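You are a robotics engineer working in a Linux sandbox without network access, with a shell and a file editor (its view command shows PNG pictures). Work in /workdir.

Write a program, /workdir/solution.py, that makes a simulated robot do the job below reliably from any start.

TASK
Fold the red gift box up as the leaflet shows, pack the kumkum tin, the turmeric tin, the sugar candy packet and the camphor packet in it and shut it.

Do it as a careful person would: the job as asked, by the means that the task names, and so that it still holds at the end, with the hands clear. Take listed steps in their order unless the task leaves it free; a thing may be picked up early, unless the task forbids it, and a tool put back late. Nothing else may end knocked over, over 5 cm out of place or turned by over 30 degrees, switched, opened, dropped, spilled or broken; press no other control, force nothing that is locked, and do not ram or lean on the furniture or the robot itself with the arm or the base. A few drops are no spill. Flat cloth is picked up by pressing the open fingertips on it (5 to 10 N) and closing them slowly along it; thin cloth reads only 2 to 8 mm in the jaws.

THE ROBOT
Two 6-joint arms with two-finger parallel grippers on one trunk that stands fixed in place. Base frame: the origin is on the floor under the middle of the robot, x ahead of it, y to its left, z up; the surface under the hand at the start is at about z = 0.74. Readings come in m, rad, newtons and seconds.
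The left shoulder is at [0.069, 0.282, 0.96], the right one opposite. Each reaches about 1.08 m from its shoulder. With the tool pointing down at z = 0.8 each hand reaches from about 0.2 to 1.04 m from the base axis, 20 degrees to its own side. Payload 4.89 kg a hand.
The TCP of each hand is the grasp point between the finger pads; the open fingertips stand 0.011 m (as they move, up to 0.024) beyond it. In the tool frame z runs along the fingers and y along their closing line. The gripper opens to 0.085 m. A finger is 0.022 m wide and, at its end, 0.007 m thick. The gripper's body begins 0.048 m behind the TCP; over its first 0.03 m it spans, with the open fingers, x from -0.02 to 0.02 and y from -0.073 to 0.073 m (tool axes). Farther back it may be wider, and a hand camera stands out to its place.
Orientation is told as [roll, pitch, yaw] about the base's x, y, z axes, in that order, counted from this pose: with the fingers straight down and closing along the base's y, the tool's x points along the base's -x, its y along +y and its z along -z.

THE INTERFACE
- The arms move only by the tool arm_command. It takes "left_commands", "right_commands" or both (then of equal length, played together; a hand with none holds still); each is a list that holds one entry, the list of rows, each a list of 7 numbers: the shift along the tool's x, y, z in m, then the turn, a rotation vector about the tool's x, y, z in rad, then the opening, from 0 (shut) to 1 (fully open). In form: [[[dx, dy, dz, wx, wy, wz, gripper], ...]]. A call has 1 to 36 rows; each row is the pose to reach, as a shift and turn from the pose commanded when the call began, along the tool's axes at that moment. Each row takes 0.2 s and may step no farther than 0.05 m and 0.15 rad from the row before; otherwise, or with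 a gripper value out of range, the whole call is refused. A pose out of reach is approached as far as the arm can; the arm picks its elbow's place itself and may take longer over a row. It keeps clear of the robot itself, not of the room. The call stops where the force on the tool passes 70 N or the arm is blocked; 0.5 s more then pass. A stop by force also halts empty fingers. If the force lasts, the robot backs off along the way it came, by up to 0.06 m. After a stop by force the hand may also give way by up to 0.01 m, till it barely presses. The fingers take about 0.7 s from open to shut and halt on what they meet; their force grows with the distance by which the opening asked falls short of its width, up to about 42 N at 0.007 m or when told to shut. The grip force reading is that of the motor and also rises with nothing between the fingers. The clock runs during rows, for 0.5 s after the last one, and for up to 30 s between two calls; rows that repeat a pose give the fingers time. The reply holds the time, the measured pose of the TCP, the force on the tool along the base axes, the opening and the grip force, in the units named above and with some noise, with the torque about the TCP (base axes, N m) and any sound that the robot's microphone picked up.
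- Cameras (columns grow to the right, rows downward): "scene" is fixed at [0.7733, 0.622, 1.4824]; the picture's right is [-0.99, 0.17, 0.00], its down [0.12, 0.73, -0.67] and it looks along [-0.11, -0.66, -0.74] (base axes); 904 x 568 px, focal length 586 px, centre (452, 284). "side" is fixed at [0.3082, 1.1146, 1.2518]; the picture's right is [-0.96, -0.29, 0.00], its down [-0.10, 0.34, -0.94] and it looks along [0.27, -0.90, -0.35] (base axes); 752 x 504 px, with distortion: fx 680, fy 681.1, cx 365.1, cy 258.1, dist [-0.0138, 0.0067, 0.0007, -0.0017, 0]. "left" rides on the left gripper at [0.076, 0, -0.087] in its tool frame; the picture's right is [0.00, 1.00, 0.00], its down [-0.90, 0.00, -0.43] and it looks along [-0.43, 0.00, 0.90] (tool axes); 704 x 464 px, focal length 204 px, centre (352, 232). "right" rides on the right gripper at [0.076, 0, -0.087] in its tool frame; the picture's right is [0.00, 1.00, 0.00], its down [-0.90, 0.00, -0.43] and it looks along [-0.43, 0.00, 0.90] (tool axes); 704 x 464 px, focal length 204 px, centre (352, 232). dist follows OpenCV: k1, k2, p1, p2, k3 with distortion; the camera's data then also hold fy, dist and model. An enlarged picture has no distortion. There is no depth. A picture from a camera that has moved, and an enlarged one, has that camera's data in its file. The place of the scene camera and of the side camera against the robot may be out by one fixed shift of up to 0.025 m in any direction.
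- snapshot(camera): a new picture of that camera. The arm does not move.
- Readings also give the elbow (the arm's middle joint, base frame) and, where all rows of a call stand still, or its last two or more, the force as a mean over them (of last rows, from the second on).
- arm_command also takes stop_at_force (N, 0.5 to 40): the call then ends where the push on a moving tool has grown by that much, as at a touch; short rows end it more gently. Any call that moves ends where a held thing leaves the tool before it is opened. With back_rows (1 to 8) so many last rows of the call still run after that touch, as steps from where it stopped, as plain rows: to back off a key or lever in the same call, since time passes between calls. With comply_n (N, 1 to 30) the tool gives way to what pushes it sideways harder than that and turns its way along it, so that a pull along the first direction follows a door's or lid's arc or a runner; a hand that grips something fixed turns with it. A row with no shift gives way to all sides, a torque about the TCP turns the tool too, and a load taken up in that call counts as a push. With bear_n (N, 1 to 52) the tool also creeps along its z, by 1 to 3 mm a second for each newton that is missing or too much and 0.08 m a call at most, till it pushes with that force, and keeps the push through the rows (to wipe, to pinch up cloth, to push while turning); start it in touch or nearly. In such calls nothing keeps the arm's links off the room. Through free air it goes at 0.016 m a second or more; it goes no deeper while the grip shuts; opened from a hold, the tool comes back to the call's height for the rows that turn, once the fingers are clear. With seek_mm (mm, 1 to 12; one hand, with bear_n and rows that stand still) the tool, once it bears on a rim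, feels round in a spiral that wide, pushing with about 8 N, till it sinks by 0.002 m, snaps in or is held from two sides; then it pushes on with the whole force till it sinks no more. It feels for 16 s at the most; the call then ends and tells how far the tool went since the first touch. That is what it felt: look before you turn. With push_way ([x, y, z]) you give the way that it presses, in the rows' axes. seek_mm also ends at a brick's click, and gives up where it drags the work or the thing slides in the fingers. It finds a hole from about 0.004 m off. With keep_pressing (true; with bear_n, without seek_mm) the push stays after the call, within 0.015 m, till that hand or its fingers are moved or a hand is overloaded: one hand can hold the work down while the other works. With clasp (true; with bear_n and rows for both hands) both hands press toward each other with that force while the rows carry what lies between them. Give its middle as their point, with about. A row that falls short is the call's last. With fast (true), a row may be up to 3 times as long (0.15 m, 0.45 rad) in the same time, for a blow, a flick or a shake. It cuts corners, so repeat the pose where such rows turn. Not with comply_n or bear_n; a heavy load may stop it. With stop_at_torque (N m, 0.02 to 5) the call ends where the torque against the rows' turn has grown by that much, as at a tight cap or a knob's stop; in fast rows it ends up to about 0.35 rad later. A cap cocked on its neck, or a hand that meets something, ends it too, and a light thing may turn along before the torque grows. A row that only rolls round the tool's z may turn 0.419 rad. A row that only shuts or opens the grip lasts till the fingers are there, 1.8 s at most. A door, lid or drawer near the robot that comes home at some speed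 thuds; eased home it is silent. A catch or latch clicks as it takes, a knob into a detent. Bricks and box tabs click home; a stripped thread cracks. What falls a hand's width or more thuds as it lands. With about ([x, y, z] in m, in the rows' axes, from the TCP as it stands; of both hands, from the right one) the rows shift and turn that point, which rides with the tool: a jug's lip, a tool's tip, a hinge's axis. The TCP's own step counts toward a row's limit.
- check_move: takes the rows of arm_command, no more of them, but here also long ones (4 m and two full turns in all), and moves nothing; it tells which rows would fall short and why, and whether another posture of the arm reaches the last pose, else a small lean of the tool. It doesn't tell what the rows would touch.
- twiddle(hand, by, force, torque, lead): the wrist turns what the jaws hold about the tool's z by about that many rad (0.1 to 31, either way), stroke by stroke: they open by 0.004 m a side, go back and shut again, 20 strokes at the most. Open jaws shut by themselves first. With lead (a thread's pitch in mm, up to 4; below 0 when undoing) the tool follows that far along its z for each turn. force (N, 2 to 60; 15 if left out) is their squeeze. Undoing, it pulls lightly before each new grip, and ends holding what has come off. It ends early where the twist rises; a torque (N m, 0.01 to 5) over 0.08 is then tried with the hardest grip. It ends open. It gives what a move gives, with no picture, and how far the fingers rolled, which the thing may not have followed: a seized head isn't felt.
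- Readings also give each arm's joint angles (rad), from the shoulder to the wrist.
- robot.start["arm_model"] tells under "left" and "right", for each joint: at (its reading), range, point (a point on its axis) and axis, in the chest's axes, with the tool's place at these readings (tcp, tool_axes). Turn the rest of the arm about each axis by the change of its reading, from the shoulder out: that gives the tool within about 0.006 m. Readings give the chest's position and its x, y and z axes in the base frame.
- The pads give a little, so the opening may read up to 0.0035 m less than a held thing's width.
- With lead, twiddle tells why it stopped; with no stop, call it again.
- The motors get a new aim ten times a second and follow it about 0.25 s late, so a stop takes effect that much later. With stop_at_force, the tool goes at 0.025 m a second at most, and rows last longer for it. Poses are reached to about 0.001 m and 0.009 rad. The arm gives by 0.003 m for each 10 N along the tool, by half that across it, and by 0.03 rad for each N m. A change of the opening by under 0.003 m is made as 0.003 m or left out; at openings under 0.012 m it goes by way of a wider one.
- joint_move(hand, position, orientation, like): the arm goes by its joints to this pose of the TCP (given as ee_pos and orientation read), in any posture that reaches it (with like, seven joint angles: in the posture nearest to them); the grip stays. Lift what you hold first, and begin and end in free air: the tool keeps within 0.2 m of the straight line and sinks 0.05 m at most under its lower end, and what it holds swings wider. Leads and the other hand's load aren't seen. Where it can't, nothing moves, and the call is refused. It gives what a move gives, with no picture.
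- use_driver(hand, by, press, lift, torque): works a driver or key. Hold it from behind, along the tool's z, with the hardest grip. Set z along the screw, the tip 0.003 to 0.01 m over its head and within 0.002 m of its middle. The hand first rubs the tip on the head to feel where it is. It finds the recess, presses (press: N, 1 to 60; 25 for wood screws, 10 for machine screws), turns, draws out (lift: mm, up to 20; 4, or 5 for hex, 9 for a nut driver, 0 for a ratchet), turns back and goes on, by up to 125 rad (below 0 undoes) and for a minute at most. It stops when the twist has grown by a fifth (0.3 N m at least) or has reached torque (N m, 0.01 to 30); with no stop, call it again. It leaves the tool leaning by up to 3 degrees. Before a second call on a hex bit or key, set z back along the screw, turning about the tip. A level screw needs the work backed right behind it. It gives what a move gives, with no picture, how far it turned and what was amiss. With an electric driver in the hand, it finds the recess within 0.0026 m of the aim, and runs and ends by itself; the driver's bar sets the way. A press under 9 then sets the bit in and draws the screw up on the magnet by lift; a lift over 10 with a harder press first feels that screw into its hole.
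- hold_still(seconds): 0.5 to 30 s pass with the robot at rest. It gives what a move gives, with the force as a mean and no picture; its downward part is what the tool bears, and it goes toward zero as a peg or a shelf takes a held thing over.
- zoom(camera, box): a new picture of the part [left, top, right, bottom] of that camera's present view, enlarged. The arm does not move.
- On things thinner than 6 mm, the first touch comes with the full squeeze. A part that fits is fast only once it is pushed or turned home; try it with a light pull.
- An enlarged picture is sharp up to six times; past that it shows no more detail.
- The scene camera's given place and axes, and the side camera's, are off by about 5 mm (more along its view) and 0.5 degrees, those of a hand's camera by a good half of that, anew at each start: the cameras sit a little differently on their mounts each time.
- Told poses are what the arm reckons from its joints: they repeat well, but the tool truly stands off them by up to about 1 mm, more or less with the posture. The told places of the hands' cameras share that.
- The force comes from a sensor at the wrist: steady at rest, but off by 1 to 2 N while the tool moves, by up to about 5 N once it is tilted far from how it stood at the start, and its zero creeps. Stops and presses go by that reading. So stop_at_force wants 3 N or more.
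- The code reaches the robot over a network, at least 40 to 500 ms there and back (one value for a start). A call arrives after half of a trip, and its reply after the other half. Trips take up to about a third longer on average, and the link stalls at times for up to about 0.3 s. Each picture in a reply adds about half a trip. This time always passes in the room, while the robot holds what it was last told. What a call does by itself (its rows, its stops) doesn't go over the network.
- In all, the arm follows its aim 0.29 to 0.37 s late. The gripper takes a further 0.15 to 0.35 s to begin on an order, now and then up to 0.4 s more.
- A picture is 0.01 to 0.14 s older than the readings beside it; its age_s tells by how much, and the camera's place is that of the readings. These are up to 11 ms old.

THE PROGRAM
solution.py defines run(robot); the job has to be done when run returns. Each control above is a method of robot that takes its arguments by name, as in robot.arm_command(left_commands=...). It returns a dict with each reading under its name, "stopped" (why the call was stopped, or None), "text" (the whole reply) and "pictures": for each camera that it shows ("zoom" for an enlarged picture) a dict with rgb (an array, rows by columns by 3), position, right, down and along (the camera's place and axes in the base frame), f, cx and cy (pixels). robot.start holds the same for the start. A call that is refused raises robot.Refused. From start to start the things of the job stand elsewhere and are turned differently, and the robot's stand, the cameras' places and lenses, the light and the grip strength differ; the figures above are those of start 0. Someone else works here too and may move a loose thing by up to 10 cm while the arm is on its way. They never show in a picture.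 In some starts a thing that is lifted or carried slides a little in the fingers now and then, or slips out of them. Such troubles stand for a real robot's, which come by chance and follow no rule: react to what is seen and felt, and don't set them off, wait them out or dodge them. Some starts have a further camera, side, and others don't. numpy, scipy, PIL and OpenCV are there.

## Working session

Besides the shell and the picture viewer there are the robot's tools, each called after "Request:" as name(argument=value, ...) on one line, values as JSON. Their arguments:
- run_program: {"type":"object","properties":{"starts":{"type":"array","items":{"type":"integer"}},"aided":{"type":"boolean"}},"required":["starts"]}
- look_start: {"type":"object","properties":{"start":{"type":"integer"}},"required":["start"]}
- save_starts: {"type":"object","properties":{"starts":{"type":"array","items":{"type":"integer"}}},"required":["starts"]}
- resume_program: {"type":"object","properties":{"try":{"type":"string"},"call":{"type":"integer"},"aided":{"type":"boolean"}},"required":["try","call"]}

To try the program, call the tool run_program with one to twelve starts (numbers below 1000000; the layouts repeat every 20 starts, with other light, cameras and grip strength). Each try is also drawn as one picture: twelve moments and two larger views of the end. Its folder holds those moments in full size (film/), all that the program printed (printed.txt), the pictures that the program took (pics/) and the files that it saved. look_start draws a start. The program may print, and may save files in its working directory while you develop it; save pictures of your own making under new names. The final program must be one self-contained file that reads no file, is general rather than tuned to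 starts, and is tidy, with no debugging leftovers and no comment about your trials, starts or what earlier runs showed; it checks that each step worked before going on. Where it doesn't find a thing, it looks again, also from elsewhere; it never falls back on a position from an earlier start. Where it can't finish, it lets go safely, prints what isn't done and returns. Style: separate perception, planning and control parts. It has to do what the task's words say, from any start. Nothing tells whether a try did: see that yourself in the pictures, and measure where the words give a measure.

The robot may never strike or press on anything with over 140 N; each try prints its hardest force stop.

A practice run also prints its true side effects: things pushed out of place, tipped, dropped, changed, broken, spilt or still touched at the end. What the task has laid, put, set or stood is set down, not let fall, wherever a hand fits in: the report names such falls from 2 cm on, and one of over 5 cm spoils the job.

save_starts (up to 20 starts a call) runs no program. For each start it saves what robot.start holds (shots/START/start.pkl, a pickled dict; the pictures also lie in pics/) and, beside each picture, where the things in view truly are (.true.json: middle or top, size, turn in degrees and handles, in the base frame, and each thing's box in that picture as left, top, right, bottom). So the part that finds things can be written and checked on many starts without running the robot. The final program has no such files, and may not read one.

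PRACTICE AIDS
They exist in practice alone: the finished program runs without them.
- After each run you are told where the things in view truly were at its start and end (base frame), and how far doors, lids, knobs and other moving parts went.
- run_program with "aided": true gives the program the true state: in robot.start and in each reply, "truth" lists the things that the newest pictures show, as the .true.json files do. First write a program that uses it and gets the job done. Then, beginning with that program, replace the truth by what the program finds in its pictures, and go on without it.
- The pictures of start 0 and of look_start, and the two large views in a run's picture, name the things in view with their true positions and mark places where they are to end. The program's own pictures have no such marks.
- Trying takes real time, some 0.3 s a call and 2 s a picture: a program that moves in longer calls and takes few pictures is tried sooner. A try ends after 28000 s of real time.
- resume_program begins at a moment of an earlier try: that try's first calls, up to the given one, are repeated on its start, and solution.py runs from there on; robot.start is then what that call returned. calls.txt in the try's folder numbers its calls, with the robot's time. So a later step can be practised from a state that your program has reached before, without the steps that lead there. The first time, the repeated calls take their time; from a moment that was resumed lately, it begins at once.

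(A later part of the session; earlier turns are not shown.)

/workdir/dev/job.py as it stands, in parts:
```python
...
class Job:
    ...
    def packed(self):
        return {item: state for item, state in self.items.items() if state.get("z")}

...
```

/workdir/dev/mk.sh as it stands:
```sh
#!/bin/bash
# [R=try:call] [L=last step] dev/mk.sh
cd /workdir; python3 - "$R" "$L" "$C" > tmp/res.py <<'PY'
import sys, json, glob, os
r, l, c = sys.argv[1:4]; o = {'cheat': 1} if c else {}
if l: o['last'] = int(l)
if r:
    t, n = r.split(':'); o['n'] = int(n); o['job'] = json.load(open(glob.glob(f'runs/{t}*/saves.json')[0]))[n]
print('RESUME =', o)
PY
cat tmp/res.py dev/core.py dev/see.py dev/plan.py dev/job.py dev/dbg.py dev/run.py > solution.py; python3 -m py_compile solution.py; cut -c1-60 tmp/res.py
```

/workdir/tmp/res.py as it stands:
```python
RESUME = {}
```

```bash
cd /workdir; cat dev/see.py
```

```text
# ---------------------------------------------------------------- the things

CARD = 3.0
HALF_X, HALF_Y, WALL = 93.3, 56.3, 55.3
LID, FLAP, SIDE = 109.4, 49.0, 115.2


def both_halves(*corners):
    return [*corners, *[(-x, y) for x, y in reversed(corners)]]


def blank_panels():
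    """name: (parent, a point on the crease, its axis, outline), as they lie in the flat blank."""
    panels = {
        "floor": (None, (0, 0), (1, 0), both_halves((93.3, -56.3), (93.3, 56.3))),
        "front": ("floor", (0, -56.3), (-1, 0), both_halves((9, -111.3), (90, -111.3), (90, -56.3))),
        "back": ("floor", (0, 56.3), (1, 0), both_halves((90, 56.3), (90, 111.6))),
        "lid": ("back", (0, 111.6), (1, 0), both_halves((82, 111.6), (82, 221))),
        "flap": ("lid", (0, 221), (1, 0), both_halves((77.5, 221), (77.5, 250), (72, 264), (57, 270))),
    }
    ear = [(90, 58.8), (138, 58.8), (138, 94.3), (117, 107.8), (90, 109.8)]
    wing = [(82, 114), (92, 117), (102, 124), (115, 140), (128, 162), (128, 198), (82, 214)]
    for side, s in (("right", 1), ("left", -1)):
        for name, parent, outline in (
                ("front ear", "front", [(x, -y) for x, y in ear]), ("back ear", "back", ear), ("wing", "lid", wing),
                ("outer", "floor", [(93.3, -57), (148.3, -57), (148.3, 57), (93.3, 57)]),
                ("top", f"{side} outer", [(148.3, -53.5), (155.2, -53.5), (155.2, 53.5), (148.3, 53.5)]),
                ("inner", f"{side} top", [(155.2, -53.5), (208.5, -51), (208.5, 51), (155.2, 53.5)])):
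            panels[f"{side} {name}"] = (parent, (s * outline[0][0], 0), (0, -s), [(s * x, y) for x, y in outline])
    return panels


PANELS = blank_panels()


def box_faces(state, eye=None):
    """The panels' outlines in the base frame; state holds x, y, yaw and the creases' angles.
    With eye, each is the face of the card that is seen from there."""
    poses, faces = {None: (spin(0, 0, state["yaw"]), np.array([state["x"], state["y"], TABLE + CARD / 2]))}, {}
    for name, (parent, point, axis, outline) in PANELS.items():
        axes, origin = poses[parent]
        fold, point = spin(*(state.get(name, 0.0) * np.array([*axis, 0]))), np.array([*point, 0])
        axes, origin = poses[name] = axes @ fold, origin + axes @ (point - fold @ point)
        faces[name] = np.array(outline) @ axes[:, :2].T + origin
        if eye is not None:
            faces[name] += axes[:, 2] * np.sign((eye - origin) @ axes[:, 2]) * CARD / 2
    return faces


class Item(NamedTuple):
    name: str
    colour: str
    length: float
    width: float
    height: float

    @property
    def round(self):
        return self.length == self.width

    def faces(self, state, eye=None):
        rim = np.array([(cos(a), sin(a)) for a in range(0, 360, 15)] if self.round else
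                       [(1, 1), (-1, 1), (-1, -1), (1, -1)]) * [self.length / 2, self.width / 2]
        rim = rim @ turn2(state["yaw"]).T + [state["x"], state["y"]]
        foot, top = (np.c_[rim, np.full(len(rim), TABLE + state.get("z", 0.0) + z)] for z in (0, self.height))
        faces = {i: np.array([foot[i - 1], foot[i], top[i], top[i - 1]]) for i in range(len(rim))}
        return {"top": top, **faces}

    def top(self, state, eye=None):
        return {"top": self.faces(state)["top"]}

    def footprint(self, state):
        rim = self.faces(state)["top"][:, :2]
        return np.linspace(rim, np.roll(rim, 1, 0), 9).reshape(-1, 2)


SUGAR = Item("sugar candy packet", "white", 75, 48, 24)
CAMPHOR = Item("camphor packet", "green", 52, 38, 22)
KUMKUM = Item("kumkum tin", "crimson", 43, 43, 24)
TURMERIC = Item("turmeric tin", "yellow", 43, 43, 24)
ITEMS = (SUGAR, CAMPHOR, KUMKUM, TURMERIC)


# ---------------------------------------------------------------- perception

MOUNT = ("right", "down", "along", "pitch", "pan", "roll")
GRID = 3.0
GRID_X, GRID_Y = np.arange(120, 1200, GRID), np.arange(-690, 750, GRID)


class View:
    """A picture of a hand's camera, sorted into colours."""

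    def __init__(self, hand, picture):
        self.hand = hand
        self.place = 1000 * np.array(picture["position"])
        self.axes = np.array([picture["right"], picture["down"], picture["along"]])
        self.f, self.centre = picture["f"], np.array([picture["cx"], picture["cy"]]) - 0.5
        r, g, b = cv2.split(cv2.GaussianBlur(picture["rgb"].astype(np.float32), (0, 0), 0.7))
        self.shape = r.shape
        warm = (r - b > 0.25 * r) & (g - b > 0.25 * (r - b)) & (g - b < 0.5 * (r - b))
        light = np.median(r[warm]) if warm.any() else 130.0
        pale, hue = (b - 0.62 * r) / (r + 10), (g - b) / (np.abs(r - b) + 8)
        brown = np.median(hue[warm]) if warm.any() else 0.32
        self.colours = {name: np.clip(5 * score, -1, 1) for name, score in {
            "red": (0.67 * r - 2 * g + b - 3) / (r + 10),
            "crimson": np.minimum(2.4 * (0.62 * brown - hue), 2 * (r - 1.2 * g - 3) / (r + 10)),
            "yellow": np.minimum(g - 0.55 * r - 0.45 * b - 2, r - 0.95 * g) * 2 / (r + 10),
            "green": (g - 0.98 * r - 2) / (g + 10),
            "white": np.minimum(pale, (b - 0.7 * light) / light),
            "wood": np.minimum.reduce([-pale + 0.12, (2 * g - b - 0.67 * r) / (r + 10),
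                                       (0.55 * r + 0.45 * b - g) * 2 / (r + 10)]),
        }.items()}
        self.colours["crimson"] = cv2.morphologyEx(self.colours["crimson"], cv2.MORPH_CLOSE,
                                                   cv2.getStructuringElement(cv2.MORPH_ELLIPSE, (9, 9)))
        self.colours.update(gold=np.clip(hue, 0, 0.6), blue=b)
        dark = (np.maximum(r, g) < 0.62 * light) & (np.abs(r - g) < 0.16 * r + 2) & (b > 0.55 * r)
        dark = cv2.morphologyEx(dark.astype(np.uint8), cv2.MORPH_OPEN, np.ones((7, 7)))
        self.hidden = cv2.dilate(dark, np.ones((9, 9))).astype(np.float32)

    def project(self, points, state):
        """Pixels of base points; state holds how the camera sits off its told place."""
        mount = [state.get((self.hand, part), 0.0) for part in MOUNT]
        seen = ((points - self.place) @ self.axes.T - mount[:3]) @ spin(*mount[3:])
        return self.centre + self.f * seen[..., :2] / np.maximum(seen[..., 2:], 1.0)

    def sample(self, image, pixels, outside):
        return cv2.remap(image, pixels.astype(np.float32), None, cv2.INTER_LINEAR, borderValue=outside)

    def silhouette(self, faces, state):
        mask = np.zeros(self.shape, np.float32)
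        for face in faces.values():
            cv2.fillPoly(mask, [np.int32(np.clip(self.project(face, state), -3e4, 3e4) * 16)], 1, shift=4)
        return mask

    def behind(self, faces, state):
        """This view without what the faces cover."""
        view = copy.copy(self)
        view.hidden = np.maximum(self.hidden, cv2.dilate(self.silhouette(faces, state), np.ones((5, 5))))
        return view

    def whitened(self, faces, state):
        """This view with white taken to be as bright as the faces are."""
        view, blue = copy.copy(self), self.colours["blue"]
        bright = blue[self.silhouette(faces, state) > 0]
        if len(bright):
            view.colours = {"white": np.clip(5 * (blue / np.float32(np.percentile(bright, 60) + 1) - 0.72), -1, 1)}
        return view


def top_view(views, mounts, colour, height, xs=GRID_X, ys=GRID_Y):
    """How much each grid cell at that height has the colour: 1 to -1, and 0 where it isn't seen."""
    cells = np.stack(np.broadcast_arrays(xs[:, None], ys, TABLE + height), -1)
    total, count = 0, 0
    for view in views:
        pixels = view.project(cells, mounts)
        seen = 1 - view.sample(view.hidden, pixels, 1)
        total, count = total + seen * view.sample(view.colours[colour], pixels, 0), count + seen
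    return total / np.maximum(count, 1)


def search(chart, faces, turns, margin):
    """The place and turn at which the faces best cover the chart's colour, with none around them."""
    best = (-2.0, None)
    for yaw in turns:
        outlines = [face[:, 1::-1] / GRID for face in faces({"x": 0, "y": 0, "yaw": yaw}).values()]
        half = int(max(np.abs(outline).max() for outline in outlines) + margin / GRID + 2)
        inside = np.zeros((2 * half + 1,) * 2, np.uint8)
        for outline in outlines:
            cv2.fillPoly(inside, [np.int32((outline + half) * 16)], 1, shift=4)
        around = (cv2.distanceTransform(1 - inside, cv2.DIST_L2, 3) <= margin / GRID) & (inside == 0)
        match = cv2.filter2D(chart, -1, np.float32(inside / inside.sum() - around / around.sum()) / 2,
                             borderType=cv2.BORDER_CONSTANT)
        i, j = np.unravel_index(match.argmax(), match.shape)
        if match[i, j] > best[0]:
            best = (float(match[i, j]), {"x": GRID_X[i], "y": GRID_Y[j], "yaw": float(yaw)})
    return best


def sweep(views, faces, colour, guess, choices):
    """Tries the values that choices lists for each entry in turn, and keeps those that cover most of the colour.
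    What the views don't tell stays as guessed."""
    evidence = [view.colours[colour] * (1 - view.hidden) for view in views]

    def cover(state):
        return sum(cv2.mean(seen * view.silhouette(faces(state, view.place), state))[0]
                   for view, seen in zip(views, evidence))

    state = dict(guess)
    for name, values in choices:
        scores = np.array([cover({**state, name: value}) for value in values])
        state[name] = float(values[np.argmax(scores / (abs(scores.max()) + 1e-9) - 4e-5 * np.abs(values - guess[name]))])
    return state


def find_ring(views, mounts, near, height, reach):
    """How clear the gold ring on the kumkum tin's lid is, and its place, within reach of a place."""
    steps = np.arange(-reach - 22.0, reach + 23.0)
    gold = top_view(views, mounts, "gold", height, near["x"] + steps, near["y"] + steps)
    i, j = np.mgrid[-22:23, -22:23]
    radius, sector = np.hypot(i, j), (np.arctan2(i, j) * 3 / math.pi + 6).astype(int) % 6
    ring, field = np.exp(-((radius - 18.3) / 1.2) ** 2), (radius > 11) & (radius < 15.5)

    def mean(weights):
        return cv2.filter2D(gold, -1, np.float32(weights / weights.sum()))[22:-22, 22:-22]

    contrast = np.sort([mean(ring * (sector == k)) - mean(field * (sector == k)) for k in range(6)], 0)
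    match = contrast[1:4].mean(0) - np.maximum(mean(field) - 0.28, 0)
    i, j = np.unravel_index(match.argmax(), match.shape)
    return float(match[i, j]), {"x": near["x"] + i - reach, "y": near["y"] + j - reach, "yaw": 0.0}


class Outline:
    """Points on the border of a model as one view shows it, and where the colour really ends there."""

    def __init__(self, view, faces, state, colour, span):
        self.view, self.faces = view, faces
        shapes = faces(state, view.place)
        mask = view.silhouette(shapes, state)
        self.unit = max(1.0, 0.8 * view.f / np.linalg.norm(np.vstack(list(shapes.values())).mean(0) - view.place))
        first, second, share, names, offset = [], [], [], [], 0
        for name, shape in shapes.items():
            pixels = view.project(shape, state)
            for i in range(len(shape)):
                n = int(np.clip(np.linalg.norm(pixels[i] - pixels[i - 1]) / 3, 1, 40))
                first += [offset + i] * n
                second += [offset + (i - 1) % len(shape)] * n
                share += list((np.arange(n) + 0.5) / n)
                names += [name] * n
            offset += len(shape)
        self.first, self.second, self.share = np.array(first), np.array(second), np.array(share)[:, None]
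        corners = view.project(np.vstack(list(shapes.values())), state)
        normal = (corners[self.first] - corners[self.second])[:, ::-1] * [1, -1]
        normal /= np.linalg.norm(normal, axis=1, keepdims=True) + 1e-9
        pixels = self.pixels(state)

        def across(image, steps, outside=0):
            return view.sample(image, pixels[:, None] + normal[:, None] * np.array(steps)[:, None], outside)

        normal *= np.sign(across(mask, [-2.0]) - across(mask, [2.0]))
        steps = np.arange(-span * self.unit, span * self.unit + 0.1, 0.5)
        border = (across(mask, [1.5, 2.5, 4.0]).max(1) < 0.5) & (across(mask, [-1.5, -3.0]).min(1) > 0.5)
        keep = border & (across(view.hidden, steps, 1).max(1) < 0.5)
        profile = across(view.colours[colour], steps)
        last = np.cumsum(profile, 1).argmax(1).clip(0, len(steps) - 2)
        before, after = (profile[np.arange(len(last)), last + i] for i in (0, 1))
        self.found = ((before > 0) & (after <= 0))[keep]
        edge = steps[last] + 0.5 * before / np.maximum(before - after, 1e-6)
        self.edge, self.normal = (pixels + normal * edge[:, None])[keep], normal[keep]
        self.first, self.second, self.share = self.first[keep], self.second[keep], self.share[keep]
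        self.names = np.array(names, object)[keep]

    def pixels(self, state):
        corners = np.vstack(list(self.faces(state, self.view.place).values()))
        return self.view.project(corners[self.first] * self.share + corners[self.second] * (1 - self.share), state)

    def misses(self, state):
        miss = ((self.pixels(state) - self.edge) * self.normal).sum(1) / self.unit + state.get("blur", 0.0)
        return np.where(self.found, miss, 99.0)


def fit(views, faces, colour, guess, spread, spans=(14, 9, 5, 4)):
    """Adjusts the entries of guess that spread names till the model's border lies on the colour's.
    Returns the state, and for each face whether its border points were met."""
    spread = {**spread, "blur": 0.5}
    names, scale = list(spread), np.array(list(spread.values()), float)
    start = np.array([guess.get(name, 0.0) for name in names])
    values = start.copy()

    def state(values):
        return {**guess, **dict(zip(names, values))}

    def misses(values):
        return np.concatenate([outline.misses(state(values)) for outline in outlines])

    for span in spans:
        outlines = [Outline(view, faces, state(values), colour, span) for view in views]
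        miss, origin = misses(values), values
        slope = np.array([(misses(values + 0.02 * step) - miss) / 0.02 for step in np.diag(scale)]).T
        for _ in range(6):
            weight = 0.3 / (1 + ((miss + slope @ ((values - origin) / scale)) / (span / 5)) ** 2)
            values = origin - scale * np.linalg.solve((slope.T * weight) @ slope + np.eye(len(scale)),
                                                      (slope.T * weight) @ miss + (origin - start) / scale)
    result = state(values)
    del result["blur"]
    return result, Support(np.concatenate([outline.names for outline in outlines]), np.abs(misses(values)) < 1.5)


class Support(NamedTuple):
    names: np.ndarray
    met: np.ndarray

    def share(self, *faces):
        """The part of the faces' visible border (of all, if none is named) that the picture bears out."""
        met = self.met[[name in faces for name in self.names]] if faces and len(self.met) else self.met
        return met.sum() / max(len(met), 8)


class Eyes:
    """Finds the things with the two hand cameras."""

    def __init__(self, robot):
        self.robot = robot
        self.mounts = {}

    def view(self, hand):
        return View(hand, self.robot.snapshot(camera=hand)["pictures"][hand])

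    def closer(self, view, near, radius):
        """An enlarged picture of a place, from a camera that still stands as in view."""
        around = np.array([near["x"], near["y"], TABLE + 15]) + radius * np.vstack([view.axes[:2], -view.axes[:2]])
        pixels = np.clip(view.project(around, self.mounts), 0, view.shape[::-1]).astype(int)
        if np.ptp(pixels, axis=0).min() < 16:
            return view
        picture = self.robot.zoom(camera=view.hand, box=[*pixels.min(0).tolist(), *pixels.max(0).tolist()])
        return View(view.hand, picture["pictures"]["zoom"])

    def find_blank(self, views):
        """The flat blank, or None. Its outline also tells how the cameras sit on the hands."""
        score, guess = search(top_view(views, self.mounts, "red", CARD), box_faces, range(0, 360, 5), 20)
        mounts = {(hand, part): size for hand in HANDS for part, size in zip(MOUNT, (2.5, 2.5, 2.5, 0.3, 0.3, 0.3))}
        state, support = fit(views, box_faces, "red", guess, {"x": 20, "y": 20, "yaw": 5, **mounts})
        if score < 0.5 or support.share() < 0.65:
            return None
        self.mounts = {name: state[name] for name in mounts}
        return self._own(state)

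    def table_edge(self, views, box):
        """The x of the table's near edge."""
        views = [view.behind(box_faces(box), self.mounts) for view in views]
        wood = top_view(views, self.mounts, "wood", 0)[GRID_X < box["x"] + 30][:, np.abs(GRID_Y) < 480]
        step = np.where(wood[4:] * wood[:-4] != 0, wood[4:] - wood[:-4], 0).sum(1)
        i = 3 + step[3:-4].argmax()
        return float(np.average(GRID_X[i - 1:i + 6], weights=step[i - 3:i + 4].clip(1e-6))) if step[i] > 100 else None

    def box(self, views, last, creases=(), contents=()):
        """The box near where it was last, with the named creases measured anew; or None."""
        state = {**self.mounts, **last}
        place = [(name, last[name] + np.arange(-half, half + 1, step))
                 for name, half, step in (("x", 120, 8), ("y", 120, 8), ("yaw", 45, 5))]
        angles = [(name, last.get(name, 0.0) + np.arange(-135, 91, 7.5)) for name in creases]
        for choices in (angles, 2 * place + angles + place):
            guess = sweep(views, box_faces, "red", {**dict.fromkeys(creases, 0.0), **state}, choices)
            spread = {"x": 6, "y": 6, "yaw": 2, **dict.fromkeys(creases, 4),
                      **{name: 2 for name in ("front", "back", "lid") if last.get(name) and name not in creases}}
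            if last.get("back") and "lid" not in spread:
                spread["lid"] = 3
            found, support = fit(views, box_faces, "red", guess, spread, spans=(8, 5, 4, 3))
            self.share = support.share()
            if support.share() > 0.55:
                return self._own(found)
        return None

    def item(self, item, views, near, reach=20):
        """The item, measured near a place; or None."""
        if item is KUMKUM:
            score, state = find_ring(views, self.mounts, near, near.get("z", 0.0) + item.height, reach)
            self.share = score
            return {**near, **state} if score > 0.1 else None
        guess, faces = {**self.mounts, **near}, item.faces
        if item.colour == "white":
            # White card in the shade looks like anything else, so only the top is used.
            views, faces = [view.whitened(item.top(near), guess) for view in views], item.top
        state, support = fit(views, faces, item.colour, guess, {"x": 8, "y": 8, "yaw": 8}, spans=(9, 5, 4, 3))
        self.share = support.share()
        return self._own(state) if support.share() > 0.45 else None

    def find_item(self, item, views, box, edge):
        """The item anywhere on the table beside the box; or None."""
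        views = [view.behind(box_faces(box), self.mounts) for view in views]
        colour = top_view(views, self.mounts, item.colour, 0.8 * item.height)
        wood = top_view(views, self.mounts, "wood", 0)
        chart = np.float32(np.where(colour > -0.6, colour + 0.6, -np.clip(wood + 0.3, -0.5, 1)) * (colour != 0))
        chart[(GRID_X < edge) | (GRID_X > edge + 600)] = 0
        for _ in range(4):
            score, guess = search(chart, item.faces, [0] if item.round else range(0, 180, 15), 18)
            if score < 0.55:
                return None
            state = guess if item is KUMKUM else self.item(item, views, guess)
            if state:
                return state
            chart[np.hypot(GRID_X[:, None] - guess["x"], GRID_Y - guess["y"]) < 50] = 0
        return None

    def packed(self, item, views, box, near=None):
        """The item on the floor of the open box; or None."""
        faces = box_faces(box)
        views = [view.behind({name: faces[name] for name in ("front", f"{view.hand} outer", f"{view.hand} top")},
                             self.mounts) for view in views]
        if item is KUMKUM:
            return self.item(item, views, {"x": box["x"], "y": box["y"], "z": CARD}, 70)
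        chart = top_view(views, self.mounts, item.colour, CARD + 0.8 * item.height)
        chart[np.hypot(GRID_X[:, None] - box["x"], GRID_Y - box["y"]) > 100] = 0
        score, guess = search(chart, item.faces, [0] if item.round else range(0, 180, 10), 10)
        return self.item(item, views, {**guess, "z": CARD}) if score > 0.3 else None

    @staticmethod
    def _own(state):
        return {name: float(value) for name, value in state.items() if isinstance(name, str)}
```

```bash
cd /workdir; cat dev/plan.py; cat dev/dbg.py dev/run.py; cat tmp/replay.py
```

```text
# ---------------------------------------------------------------- planning
# Keys are in the box frame (x to the right along the front wall, y toward the lid) and for the right hand;
# the left hand takes them mirrored.

SIGN = {"right": 1, "left": -1}
OTHER = {"right": "left", "left": "right"}
FACING = -90.0          # the box's yaw when its front wall faces the robot
OVERHANG = 21.0         # how far the flat front wall is to stand out over the table's edge
WORK_X = 530.0          # the box's nearest place at which the leaning hands stay clear of the trunk
HUB = (0.0, 46.0)       # the middle of the smallest circle round the flat blank
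LEAN = 13.0             # a carrying hand leans so much, to pass the standing lid

PERCH = Key(200, -45, 170)
HOLD_BLANK = Key(10, 15, CARD, -90, 32, 12).on_lowest_corner()
HOLD_AHEAD = Key(0, -20, CARD, -90, 25, -12).on_lowest_corner()
HOLD_SIDE = Key(140, -20, CARD, -90, 42, -8).on_lowest_corner()
HOLD_FLOOR = Key(48, -5, CARD, 0, 10, -8).on_lowest_corner()
HOLD_RIM = Key(87, -18, 61, 0, 22, 0, 50, -11)
HOLD_RIM_WIDE = HOLD_RIM.but(y=-8, w=70)

# Where each item is set down, and where a packet's inner face is then pushed to, out of the tins' way.
SLOTS = {SUGAR: (26, -2), CAMPHOR: (-31, -2), TURMERIC: (-5, 27), KUMKUM: (-5, -22)}
PUSHED_TO = {SUGAR: 27.5, CAMPHOR: -37.5}


def place_of(state):
    return np.array([state["x"], state["y"]])


def shoulder(hand):
    """The upright axis about which the arm turns."""
    return np.array([60.0, -420.0 * SIGN[hand]])


def in_reach(hand, key):
    """Whether upper arm and forearm span the way to the wrist, with some to spare."""
    tool = key.axes()[:, 2]
    wrist = key.tcp() - 242 * tool - [*shoulder(hand), 960]
    heading = math.degrees(math.atan2(wrist[1], wrist[0]) - SIGN[hand] * math.asin(134 / max(np.hypot(*wrist[:2]), 134)))
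    ahead, aside = np.array([cos(heading), sin(heading), 0]), np.array([-sin(heading), cos(heading), 0])
    link = np.cross(tool, aside)
    wrist -= 100 * link / np.linalg.norm(link)
    return math.hypot(wrist @ ahead, wrist[2]) < 800


def laid_out(edge):
    """The flat blank's frame for folding."""
    return Frame(edge + HALF_Y + CARD / 2 + WALL - 1.8 - OVERHANG, 0.0, FACING)


def turning_place(edge, depth=205.0):
    return np.array([edge + depth, 0.0])


def distance_to_route(points, box, edge):
    """How far points are from the way that the blank's hub goes."""
    stations = [Frame(box["x"], box["y"], box["yaw"]).point(*HUB), turning_place(edge), laid_out(edge).point(*HUB)]
    route = np.linspace(stations, np.roll(stations, 1, 0), 12).reshape(-1, 2)
    return np.linalg.norm(np.asarray(points)[..., None, :] - route, axis=-1).min(-1)


def plan_stroke(box, edge):
    """Two shut grippers, in opposite notches between ears and side walls, slide and turn the blank toward its place.
    Returns each hand's key beside its notch and its keys from there on, or None if no pair of notches will do."""
    start, goal = Frame(box["x"], box["y"], box["yaw"]), laid_out(edge)
    wanted, plans = wrap(goal.yaw - start.yaw), []
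    for sx, sy, depth, part in itertools.product((1, -1), (1, -1), (205, 175, 145), (1, 0.8, 0.6, 0.4)):
        line = wrap(start.yaw + math.degrees(math.atan2(69.5 * sy, 145.5 * sx)) + 90)
        turn = part * float(np.clip(wanted, -70 - line, 70 - line))
        if abs(line) > 70 or turn * wanted < 0 or abs(turn) < min(abs(wanted), 5):
            continue
        frames = [start]
        if abs(wanted) > 20:
            frames += [Frame(*(turning_place(edge, depth) - turn2(yaw) @ HUB), yaw)
                       for yaw in start.yaw + np.linspace(0, turn, 2 + int(abs(turn) / 8))]
        if turn == wanted:
            frames.append(goal._replace(yaw=start.yaw + turn))
        cam = 90 * round((-180 - start.yaw - turn / 2) / 90)
        x, y = (146, 70) if cam % 180 else (151, 65)
        beside = {hand: start.key(Key(s * sx * (x + 9), s * sy * (y + 9), 0, cam)) for hand, s in SIGN.items()}
        paths = {hand: [frame.key(Key(s * sx * x, s * sy * y, 0, cam)) for frame in frames] for hand, s in SIGN.items()}
        cost = 3 * abs(wanted - turn) + max(abs(line), abs(line + turn)) + 15 * (sx * sy * turn > 0) - depth / 10
        plans.append((cost, beside, paths))
    for _, beside, paths in sorted(plans, key=lambda plan: plan[0]):
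        if all(key.x > edge + 8 and in_reach(hand, key.moved(z=70)) for hand in HANDS for key in [beside[hand], *paths[hand]]):
            return beside, paths
    return None


class Grasp(NamedTuple):
    cost: float
    hand: str
    key: Key
    size: float
    possible: bool


def plan_grasp(item, state, obstacles, packing):
    """The best way to take the item. For packing it has to be by the short side, and with the usual lean."""
    hand = "left" if state["y"] > 0 else "right"
    toward = math.degrees(math.atan2(*(shoulder(hand) - place_of(state))[::-1]))
    middle, plans = -180 + 37 * SIGN[hand], []
    for turn, lean in itertools.product(range(0, 360, 15 if item.round else 180 if packing else 90),
                                        (LEAN,) if packing else (LEAN, 2 * LEAN)):
        cam = middle + wrap(state["yaw"] + turn - middle)
        size = item.length if turn % 180 else item.width
        key = Key(*place_of(state), TABLE + state.get("z", 0.0) + (17 if item.round else 11), cam,
                  lean * cos(cam), lean * sin(cam), min(size + 16, STROKE))
        beside = np.abs((obstacles - place_of(state)) @ turn2(cam)) - [14, key.w / 2 + 11]
        room, reached = min(8.0, beside.max(1).min(initial=99)), in_reach(hand, key.moved(z=95))
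        cost = abs(wrap(cam - toward)) / 30 - room + (size - item.width) / 10 + lean + 50 * (not reached)
        plans.append(Grasp(cost, hand, key, size, reached and room > 2))
    return min(plans)


def plan_parking(state, others, box, edge):
    """A free spot beside the work, on the item's side of the table."""
    side = 1 if state["y"] > 0 else -1
    spots = np.array([(edge + x, side * y) for x in range(70, 331, 10) for y in range(330, 471, 10)], float)
    crowd = np.linalg.norm(spots[:, None] - np.reshape([place_of(other) for other in others], (-1, 2)), axis=-1)
    cost = (np.linalg.norm(spots - place_of(state), axis=1) + 20 * np.maximum(120 - crowd, 0).sum(1)
            + 20 * np.maximum(335 - distance_to_route(spots, box, edge), 0))
    return spots[cost.argmin()]


def front_key(angle):
    """A shut gripper lifts the overhanging front wall from below, then bears on its outside."""
    lean = np.interp(angle, [0, 60], [17, 24])
    if angle < 66:
        y = -HALF_Y - 55 * cos(angle) - 1.5 * sin(angle) + 15 * sin(lean) + 2.5 * cos(lean)
        z = 1.5 + 55 * sin(angle) - 1.5 * cos(angle) - 15 * cos(lean) + 2.5 * sin(lean)
    else:
        r = np.interp(angle, [130, 144], [42, 45])
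        y, z = -HALF_Y - r * cos(angle) - 1.5 * sin(angle), 1.5 + r * sin(angle) - 1.5 * cos(angle)
    return Key(24, y, z, -90, 10, -lean, 0, -11, -4)


BACK = WALL + LID + FLAP


def back_edge_key(angle, press, height, cam=-84, lx=0):
    """One finger presses on the far edge of the blank, to lift it by friction."""
    r = BACK - press
    return Key(-25, HALF_Y + r * cos(angle) + 1.5 * sin(angle), height + r * sin(angle), cam, lx, 0, 60, 11, 35)


def back_under_key(angle, height=1.5, x=30):
    """The other finger, lowered by a lean, takes the lifted edge over and swings it up."""
    if angle > 90:
        r = BACK - 20
        y, z = r * cos(angle) + 2.5 * sin(angle), 1.5 + r * sin(angle) - 1.5 * cos(angle)
    else:
        r = BACK - 1
        y = r * cos(angle) + 1.5 * sin(angle) + 2.5
        z = height + r * sin(angle) - np.interp(angle, [14, 30, 70, 90], [27, 24, 16, 14])
    return Key(x, HALF_Y + y, z, -93, 23, 0, 60, 11, -35)


def back_key(angle, r=45):
    """Both fingers bear on the back wall's outside."""
    return Key(0, HALF_Y + r * cos(angle) + 1.5 * sin(angle), 1.5 + r * sin(angle) - 1.5 * cos(angle), -90, 0, 12, 60, 11)


def tab_key(crease, wall, end, angle, r, swing, z):
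    """A shut gripper, leaning in from the side, swings an upright tab of the front (end -1) or back (end 1) in."""
    m = 1.5 + 11 * abs(cos(angle - swing)) + 4 * abs(sin(angle - swing)) + np.interp(angle, [0, 20], [2.5, 0])
    return Key(crease + r * cos(angle) + m * sin(angle), end * (wall - r * sin(angle) + m * cos(angle)), z,
               -90 - end * swing, 55 * cos(swing), -end * 55 * sin(swing))


def ear_key(end, angle):
    return tab_key(90, 56.8, end, angle, np.interp(angle, [0, 80, 120], [28, 30, 37]),
                   np.interp(angle, [50, 140], [0, 15 + 3 * end]), 17)


def wing_key(angle):
    return tab_key(82, HALF_Y, 1, angle, np.interp(angle, [80, 120], [30, 35]), np.interp(angle, [50, 140], [0, 20]), 102)


def upright_key(end):
    """Pushes the front or back wall, which folding an ear has drawn outward, upright again."""
    return Key(70, end * 66, 36, -87 + end * 13, 53, 3 + end * 13)


def side_edge_key(angle, press, height, cam=-173, ly=0):
    """As back_edge_key, at the outer edge of a side."""
    r = SIDE - 1 - press
    return Key(HALF_X + r * cos(angle) + 1.5 * sin(angle), 16, height + r * sin(angle), cam, 0, ly, 44, 11, 27)


def side_under_key(angle, height):
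    r, depth = SIDE - 2, np.interp(angle, [16, 30, 70, 90], [24, 22, 16, 14])
    lx = np.interp(angle, [25, 70], [0, 22])
    x = HALF_X + r * cos(angle) + 1.5 * sin(angle) + 2.5 * (angle < 60) - depth * sin(min(lx, 90 - angle))
    return Key(x, np.interp(angle, [35, 80], [-32, -44]), height + r * sin(angle) - depth * cos(lx),
               np.interp(angle, [60, 85], [-183, -180]), lx, np.interp(angle, [35, 80], [-26, -6]), 44, 11, -27)


def side_turn_key(turn):
    """Behind the upright side the gripper turns, so that one finger comes to bear on it and one stands off."""
    w = 44 + 8 * turn / 90
    return Key(96 + (11 * cos(turn) + 3.5 * sin(turn)) * cos(25), 2 - turn / 15, 94, turn - 180, 25, -6, w, 0, w / 2 + 3)


def side_over_key(angle):
    """That finger lays the inner wall over toward the box; 0 is level."""
    return Key(91 - 44 * cos(angle) - 2 * sin(angle), -4, 56.5 - 44 * sin(angle) + 2 * cos(angle), -90, 25, -6, 52, 0, 31)


def side_roll_key(angle):
    """The closing fingers roll the inner wall down against the outer one."""
    r, lx = np.interp(angle, [0, 90], [39, 41]), np.interp(angle, [0, 30, 60, 85], [25, 20, 12, 0])
    x = 86.4 - r * cos(angle) - 1.5 * sin(angle)
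    w = (95 - x) / cos(lx)
    return Key(x, -4, 56.5 - r * sin(angle) + 1.5 * cos(angle), -90, lx, -6, w, 0, w / 2)


def flap_key(rise, angle, r, ly=0, ox=0):
    """A point on the flap's outside, r from its crease, with the lid raised by rise and the flap folded by angle."""
    dip = angle - rise
    return Key(-30, HALF_Y - LID * cos(rise) - r * cos(dip) - 1.5 * sin(dip),
               56.8 + LID * sin(rise) - r * sin(dip) + 1.5 * cos(dip), -90, 0, ly, 0, ox)


def fork_key(rise, angle, r, back, gap=0):
    """The open fingers straddle the crease between lid and flap, and so steer both."""
    front = flap_key(rise, angle, r)
    dy = HALF_Y - (LID - back) * cos(rise) + (1.5 + gap) * sin(rise) - front.y
    dz = 56.8 + (LID - back) * sin(rise) + (1.5 + gap) * cos(rise) - front.z
    return Key(-25, front.y + dy / 2, front.z + dz / 2, 0, 0, -math.degrees(math.atan2(dz, dy)), math.hypot(dy, dz))

np.set_printoptions(precision=1, suppress=True, linewidth=170)
SHORT = {'front wall': 'f', 'back wall': 'b', 'lid': 'lid', 'tuck flap': 'tuck'}
for _s in ('left', 'right'):
    for _k, _v in {'front ear': 'fe', 'back ear': 'be', 'outer wall': 'o', 'wall top': 't', 'inner wall': 'i', 'lid wing': 'w'}.items(): SHORT[f'{_s} {_k}'] = _s[0] + _v
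class Spy:
    def __init__(s, robot):
        s.r = robot; s.start = robot.start; s.Refused = robot.Refused; s.n = 0; s.truth = {}; s.ang = {}; s.shown = {}; s.note(robot.start)
    def note(s, r):
        for t in r.get('truth') or []:
            n = t['name'].replace('red gift box ', ''); s.truth[n] = t
            if n in SHORT: s.ang[SHORT[n]] = t['now']
    def __getattr__(s, name):
        def call(**k):
            r = getattr(s.r, name)(**k); s.n += 1; s.note(r); open('texts.txt', 'a').write(f'--- {s.n} {name}\n' + r.get('text', '') + '\n')
            if r.get('stopped') and 'as much as was asked' not in r['stopped']: pass
            for l in r.get('text', '').split('\n'):
                if 'sound' in l.lower() or 'heard' in l.lower(): log('  SOUND', s.n, l[:120])
            return r
        return call
    def box(s):
        b = s.truth['red gift box']; return Frame(b['centre'][0] * 1000, b['centre'][1] * 1000, b['yaw'])
def say(A, tag, *hands):
    s = A.robot; b = s.box(); o = f'[{s.n}] {A.reply["time_s"]:.0f}s {tag}'
    for h in hands:
        m = A.measured(h); F = A.force(h); e = np.linalg.norm(np.array(m[:3]) - A.key[h][:3])
        o += f' {h[0]}:{np.r_[b.local(m[:2]), m.z - TABLE]} e{e:.1f}/{np.degrees(Rotation.from_matrix(m.axes().T @ A.key[h].axes()).magnitude()):.1f} F{np.r_[F[:2] @ turn2(b.yaw), F[2]]} w{A.width(h):.0f}'
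    ch = {k: v for k, v in s.ang.items() if abs(v - s.shown.get(k, 0)) > .9}; s.shown.update(ch)
    t = s.truth['red gift box']; bb = (t['centre'], t['yaw'], t['tilt'])
    if bb != s.shown.get('box'): o += f' box{bb}'; s.shown['box'] = bb
    print(o, ' '.join(f'{k}={v:.0f}' for k, v in ch.items()))
import json
class DevArms(Arms):
    log = {}
    def dump(s):
        s.log[s.robot.n] = {h: [float(v) for v in k] for h, k in s.key.items()}; json.dump(s.log, open('keys.json', 'w'))
    def _play(s, *a):
        r = super()._play(*a); s.dump(); return r
    def wait(s, t):
        super().wait(t); s.dump()
def resume(robot, **w):
    A = DevArms(Spy(robot)); A.robot.n = RESUME.get('n', 0)
    if 'keys' in RESUME:
        A.key = {h: Key(*k) for h, k in RESUME['keys'].items()}; return A
    for h in HANDS:
        A.key[h] = A.key[h].but(w=w.get(h + '_w', A.key[h].w if A.key[h].w > 3 else 0), cam=w.get(h, -180)); A.key[h] = A.measured(h)
    return A
def shot(A, cam, P=None, half=120):
    """zoomed picture round a base-frame point"""
    pic = A.robot.start['pictures'].get(cam) if cam in ('scene', 'side') else None
    if pic is None: pic = A.robot.snapshot(camera=cam)['pictures'][cam]
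    if P is None: return pic
    d = np.array(P) / 1000 - pic['position']; z = d @ pic['along']; u = pic['cx'] + pic['f'] * (d @ pic['right']) / z; v = pic['cy'] + pic['f'] * (d @ pic['down']) / z
    H, W = pic['rgb'].shape[:2]; r = half / 1000 * pic['f'] / z
    return A.robot.zoom(camera=cam, box=[int(max(0, u - r)), int(max(0, v - r * H / W)), int(min(W, u + r)), int(min(H, v + r * H / W))])
def chk(A, h, k):
    o, ax = A.key[h].tcp(), A.key[h].axes()
    t = A.robot.check_move(**{h + '_commands': [[[*(ax.T @ (k.tcp() - o) / 1000).tolist(), *Rotation.from_matrix(ax.T @ k.axes()).as_rotvec().tolist(), k.w / STROKE]]]})['text']
    return '.' if 'every row is in reach' in t else t
import pickle, base64, traceback, time
SH = {'front': 'f', 'back': 'b', 'lid': 'lid', 'flap': 'tuck'}
for _s in ('left', 'right'):
    for _k, _v in {'front ear': 'fe', 'back ear': 'be', 'outer': 'o', 'top': 't', 'inner': 'i', 'wing': 'w'}.items(): SH[f'{_s} {_k}'] = _s[0] + _v
LOG = open('log.txt', 'a')
def log(*a): print(*a, file=LOG, flush=True)
def run(robot):
    spy = Spy(robot); spy.n = RESUME.get('n', 0); J = Job(spy); A = J.arms; E = J.eyes; saves = {}; first = 0
    if 'job' in RESUME:
        first, keys, J.box, items, J.edge, hold, E.mounts = pickle.loads(base64.b64decode(RESUME['job']))
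        A.key = {h: Key(*k) for h, k in keys.items()}; J.items = dict(zip(ITEMS, items)); J.holding = hold and (hold[0], Key(*hold[1]))
    aided = 'truth' in robot.start
    def berr(b):
        if not b or not aided: return str(b and (round(b['x']), round(b['y']), round(b['yaw'])))
        t = spy.box(); return f"err {t.local([b['x'], b['y']])} {wrap(b['yaw'] - t.yaw):.1f}"
    def wrapm(o, name, show):
        f = getattr(o, name)
        def g(*a, **k):
            r = f(*a, **k); log(f'  [{spy.n}] {name}', show(r, *a, **k)); return r
        setattr(o, name, g)
    def ierr(r, it):
        if not r or not aided: return f'{it.name[:3]} {r and np.array([r["x"], r["y"], r["yaw"]])}'
        t = spy.truth[it.name]; return f"{it.name[:3]} err {place_of(r) - np.array(t['centre'][:2]) * 1000} {0 if it.round else wrap(r['yaw'] - t['yaw'], 180):.0f}"
    records = []; depth = [0]; init = View.__init__
    def init2(v, hand, pic): init(v, hand, pic); v.tag = (hand, float(pic['f']), float(pic['cx']), [float(c) for c in pic['position']], int(pic['rgb'][::16, ::16].sum()))
    View.__init__ = init2
    def tbox(r):
        t = spy.box(); return {**r, 'x': t.x, 'y': t.y, 'yaw': t.yaw}
    def titem(it):
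        t = spy.truth[it.name]; return {'x': t['centre'][0] * 1000, 'y': t['centre'][1] * 1000, 'yaw': t['yaw'], **({'z': CARD} if math.dist(t['centre'][:2], np.array(spy.box()[:2]) / 1000) < .1 else {})}
    def eye(name, show, fix=None):
        f = getattr(E, name)
        def g(*a):
            if depth[0]: return f(*a)
            rec = dict(m=name, n=spy.n, mounts=dict(E.mounts), truth=copy.deepcopy(spy.truth), ang=dict(spy.ang),
                       a=[('item', x.name) if isinstance(x, Item) else ('views', [v.tag for v in x]) if isinstance(x, list) and x and isinstance(x[0], View) else ('packed', {k.name: dict(v) for k, v in x.items()}) if isinstance(x, dict) and any(isinstance(k, Item) for k in x) else ('raw', copy.deepcopy(x)) for x in a])
            records.append(rec); pickle.dump(records, open('records.pkl', 'wb'))
            depth[0] = 1; E.share = 0; t0 = time.process_time()
            try: r = f(*a)
            finally: depth[0] = 0
            log(f'  [{spy.n}] {name} {E.share:.2f}', show(r, *a), f'({time.process_time() - t0:.1f}s)')
            r2 = fix(r, *a) if fix and aided and RESUME.get('cheat') else None
            if r2: log('  CHEAT'); print('CHEAT', spy.n, name); return r2
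            return r
        setattr(E, name, g)
    def fixbox(r, v, l, c=(), *_):
        t = spy.box()
        if not r or math.dist(place_of(r), t[:2]) > 4.5 or any(abs(r[n] - spy.ang.get(SH[n], 0)) > 14 for n in c):
            return {**tbox(l), **{n: spy.ang.get(SH[n], 0) for n in (*c, *[n for n in ('front', 'back', 'lid') if n in l])}}
    def fixitem(r, it, *a):
        t = titem(it)
        if (not r or math.dist(place_of(r), place_of(t)) > 5) and (t.get('z') or math.dist(place_of(a[-1]), place_of(t)) < 15): return t
    eye('box', lambda r, v, l, c=(), *_: f"{''.join(x.hand[0] for x in v)} {berr(r)} " + ' '.join(f"{SH[n]}={r[n]:.0f}({spy.ang.get(SH[n], 0):.0f})" for n in dict.fromkeys((*c, 'front', 'back', 'lid')) if r and n in r), fixbox)
    eye('find_blank', lambda r, v: berr(r)); eye('table_edge', lambda r, *a: f'{r and round(r, 1)}')
    eye('item', lambda r, it, *a: ierr(r, it), lambda r, it, v, near, *a: fixitem(r, it, near)); eye('find_item', lambda r, it, *a: ierr(r, it)); eye('packed', lambda r, it, *a: ierr(r, it), lambda r, it, v, b, *a: fixitem(r, it, b))
    def moved(hands):
        o = ''
        for h in hands:
            m = A.measured(h); F = A.force(h); b = J.frame() if J.box else Frame(0, 0, 0)
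            o += f' {h[0]}:{np.r_[b.local(m[:2]), m.z - TABLE]} e{math.dist(m[:3], A.key[h][:3]):.1f} F{np.r_[F[:2] @ turn2(b.yaw), F[2]]} w{A.width(h):.1f}/{A.reply[h + "_gripper_force"]:.0f}'
        ch = {k: v for k, v in spy.ang.items() if abs(v - spy.shown.get(k, 0)) > .9}; spy.shown.update(ch)
        if aided:
            for n in ('red gift box', *[i.name for i in ITEMS]):
                t = spy.truth.get(n); bb = t and (*[round(1000 * c) for c in t['centre']], round(t['yaw']), t.get('tilt'))
                if bb != spy.shown.get(n): o += f' {n[:3]}{bb}'.replace(', ', ','); spy.shown[n] = bb
        return f'{A.reply["time_s"]:.0f}s' + o + ' ' + ' '.join(f'{k}={v:.0f}' for k, v in ch.items())
    wrapm(A, 'move', lambda r, p, **k: moved(p) + (f' STOP {r[:50]}' if r else '')); wrapm(A, 'wait', lambda r, s: moved(J.free_hands()))
    steps = J.steps()
    for i, (name, step, *args) in list(enumerate(steps))[first:RESUME.get('last', 99)]:
        saves[spy.n] = base64.b64encode(pickle.dumps((i, {h: tuple(k) for h, k in A.key.items()}, J.box, [J.items.get(it) for it in ITEMS], J.edge, J.holding and (J.holding[0], tuple(J.holding[1])), E.mounts))).decode()
        json.dump(saves, open('saves.json', 'w')); log(f'== {i} {name} (call {spy.n})')
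        try: step(*args)
        except Setback as e:
            print('SETBACK', i, name, e); log('SETBACK', e); return
        except Exception:
            print(traceback.format_exc()[-700:]); return
    print('done', spy.ang)
"""replay recorded Eyes calls: python3 tmp/replay.py 'runs/046*' method[,method] [-v]"""
import sys,time,glob,pickle,json,os
for f in ('core','see','plan'): exec(open(f'/workdir/dev/{f}.py').read())
np.set_printoptions(precision=1,suppress=True,linewidth=200)
SH = {'front': 'f', 'back': 'b', 'lid': 'lid', 'flap': 'tuck'}
for _s in ('left', 'right'):
    for _k, _v in {'front ear': 'fe', 'back ear': 'be', 'outer': 'o', 'top': 't', 'inner': 'i', 'wing': 'w'}.items(): SH[f'{_s} {_k}'] = _s[0] + _v
IT={i.name:i for i in ITEMS}; _idx={}
def picture(d,tag):
    if d not in _idx: _idx[d]=[(f,json.load(open(f))) for f in sorted(glob.glob(d+'/pics/*.json')) if 'true' not in f]
    c=[(f,j) for f,j in _idx[d] if abs(j['f']-tag[1])<.5 and np.abs(np.array(j['position'])-tag[3]).max()<3e-4]
    for f,j in c:
        rgb=cv2.imread(f[:-4]+'png')[...,::-1]
        if int(rgb[::16,::16].sum())==tag[4]: return {**j,'rgb':np.ascontiguousarray(rgb),'file':f}
    raise KeyError(tag)
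def args(d,r):
    out=[]
    for k,x in r['a']:
        if k=='views':
            V=[]
            for t in x: p=picture(d,t); v=View(t[0],p); v.rgb=p['rgb']; v.file=p['file']; V.append(v)
            out.append(V)
        else: out.append(IT[x] if k=='item' else {IT[n]:s for n,s in x.items()} if k=='packed' else x)
    return out
def overlay(v,faces,st,k=1.5):
    im=cv2.resize(v.rgb[...,::-1],None,fx=k,fy=k,interpolation=cv2.INTER_CUBIC)
    for f in faces(st,v.place).values(): cv2.polylines(im,[np.int32((v.project(f,st)*k+(k-1)/2)*16)],True,(255,255,0),1,cv2.LINE_AA,4)
    return im
def records(pat,methods):
    for d in sorted(glob.glob(pat)):
        if os.path.exists(d+'/records.pkl'):
            for r in pickle.load(open(d+'/records.pkl','rb')):
                if r['m'] in methods: yield d,r
def tstate(t): return {'x':t['centre'][0]*1000,'y':t['centre'][1]*1000,'yaw':t['yaw']}
def judge(d,r):
    a=args(d,r); E=Eyes(None); E.mounts=r['mounts']; E.share=0; t0=time.time(); o=getattr(E,r['m'])(*a); dt=time.time()-t0
    tag=f"{d[5:]}[{r['n']}] {r['m']} {E.share:.2f}"
    if r['m']=='table_edge': return 0,f'{tag} {o}'
    name=a[0].name if isinstance(a[0],Item) else 'red gift box'
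    if not o: return 99,f'{tag} {name[:3]} None'
    if name not in r['truth']: return 0,f'{tag} {name[:3]} {o}'
    t=tstate(r['truth'][name]); b=Frame(*tstate(r['truth']['red gift box']).values()); e=b.local(place_of(o))-b.local(place_of(t))
    dy=0 if name.endswith('tin') else wrap(o['yaw']-t['yaw'],180); bad=max(np.abs(e).max(),abs(dy)*(2 if name[0]=='r' else .5)); s=''
    if r['m']=='box':
        for n in (a[2] if len(a)>2 else ()): s+=f" {SH[n]}={o[n]:.0f}({r['ang'].get(SH[n],0):.0f})"; bad=max(bad,abs(o[n]-r['ang'].get(SH[n],0))/4)
        s=' '+''.join(v.hand[0] for v in a[1-1])+s
    return bad,f'{tag} {name[:3]} {e} {dy:.1f}{s} {dt:.1f}s'
if __name__=='__main__':
    from multiprocessing import Pool
    lim=float(sys.argv[3]) if len(sys.argv)>3 else 2.5; cv2.setNumThreads(1)
    R=list(records(sys.argv[1],sys.argv[2].split(',')))
    if len(sys.argv)>4: R=[(d,r) for d,r in R if eval(sys.argv[4])]
    with Pool(2) as p: res=p.starmap(judge,R)
    for bad,s in res:
        if bad>=lim: print(s)
    b=np.array([x[0] for x in res]); print(len(b),'cases; error quantiles',np.quantile(b,[.5,.9,.99]),'none',(b==99).sum())
```

```bash
cd /workdir; sed -i 's/for item, state in self.items.items() if state.get("z")}/for item, state in self.items.items() if state and state.get("z")}/' dev/job.py; C=1 dev/mk.sh; ls runs | tail -8; du -sh runs; df -h . | tail -1
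```

```text
RESUME = {'cheat': 1}
044_start7
045_start0
045_start12
045_start19
045_start4
045_start7
045_start9
046_start4
512M	runs
/dev/vda        252G  2.1G   80G   3% /
```

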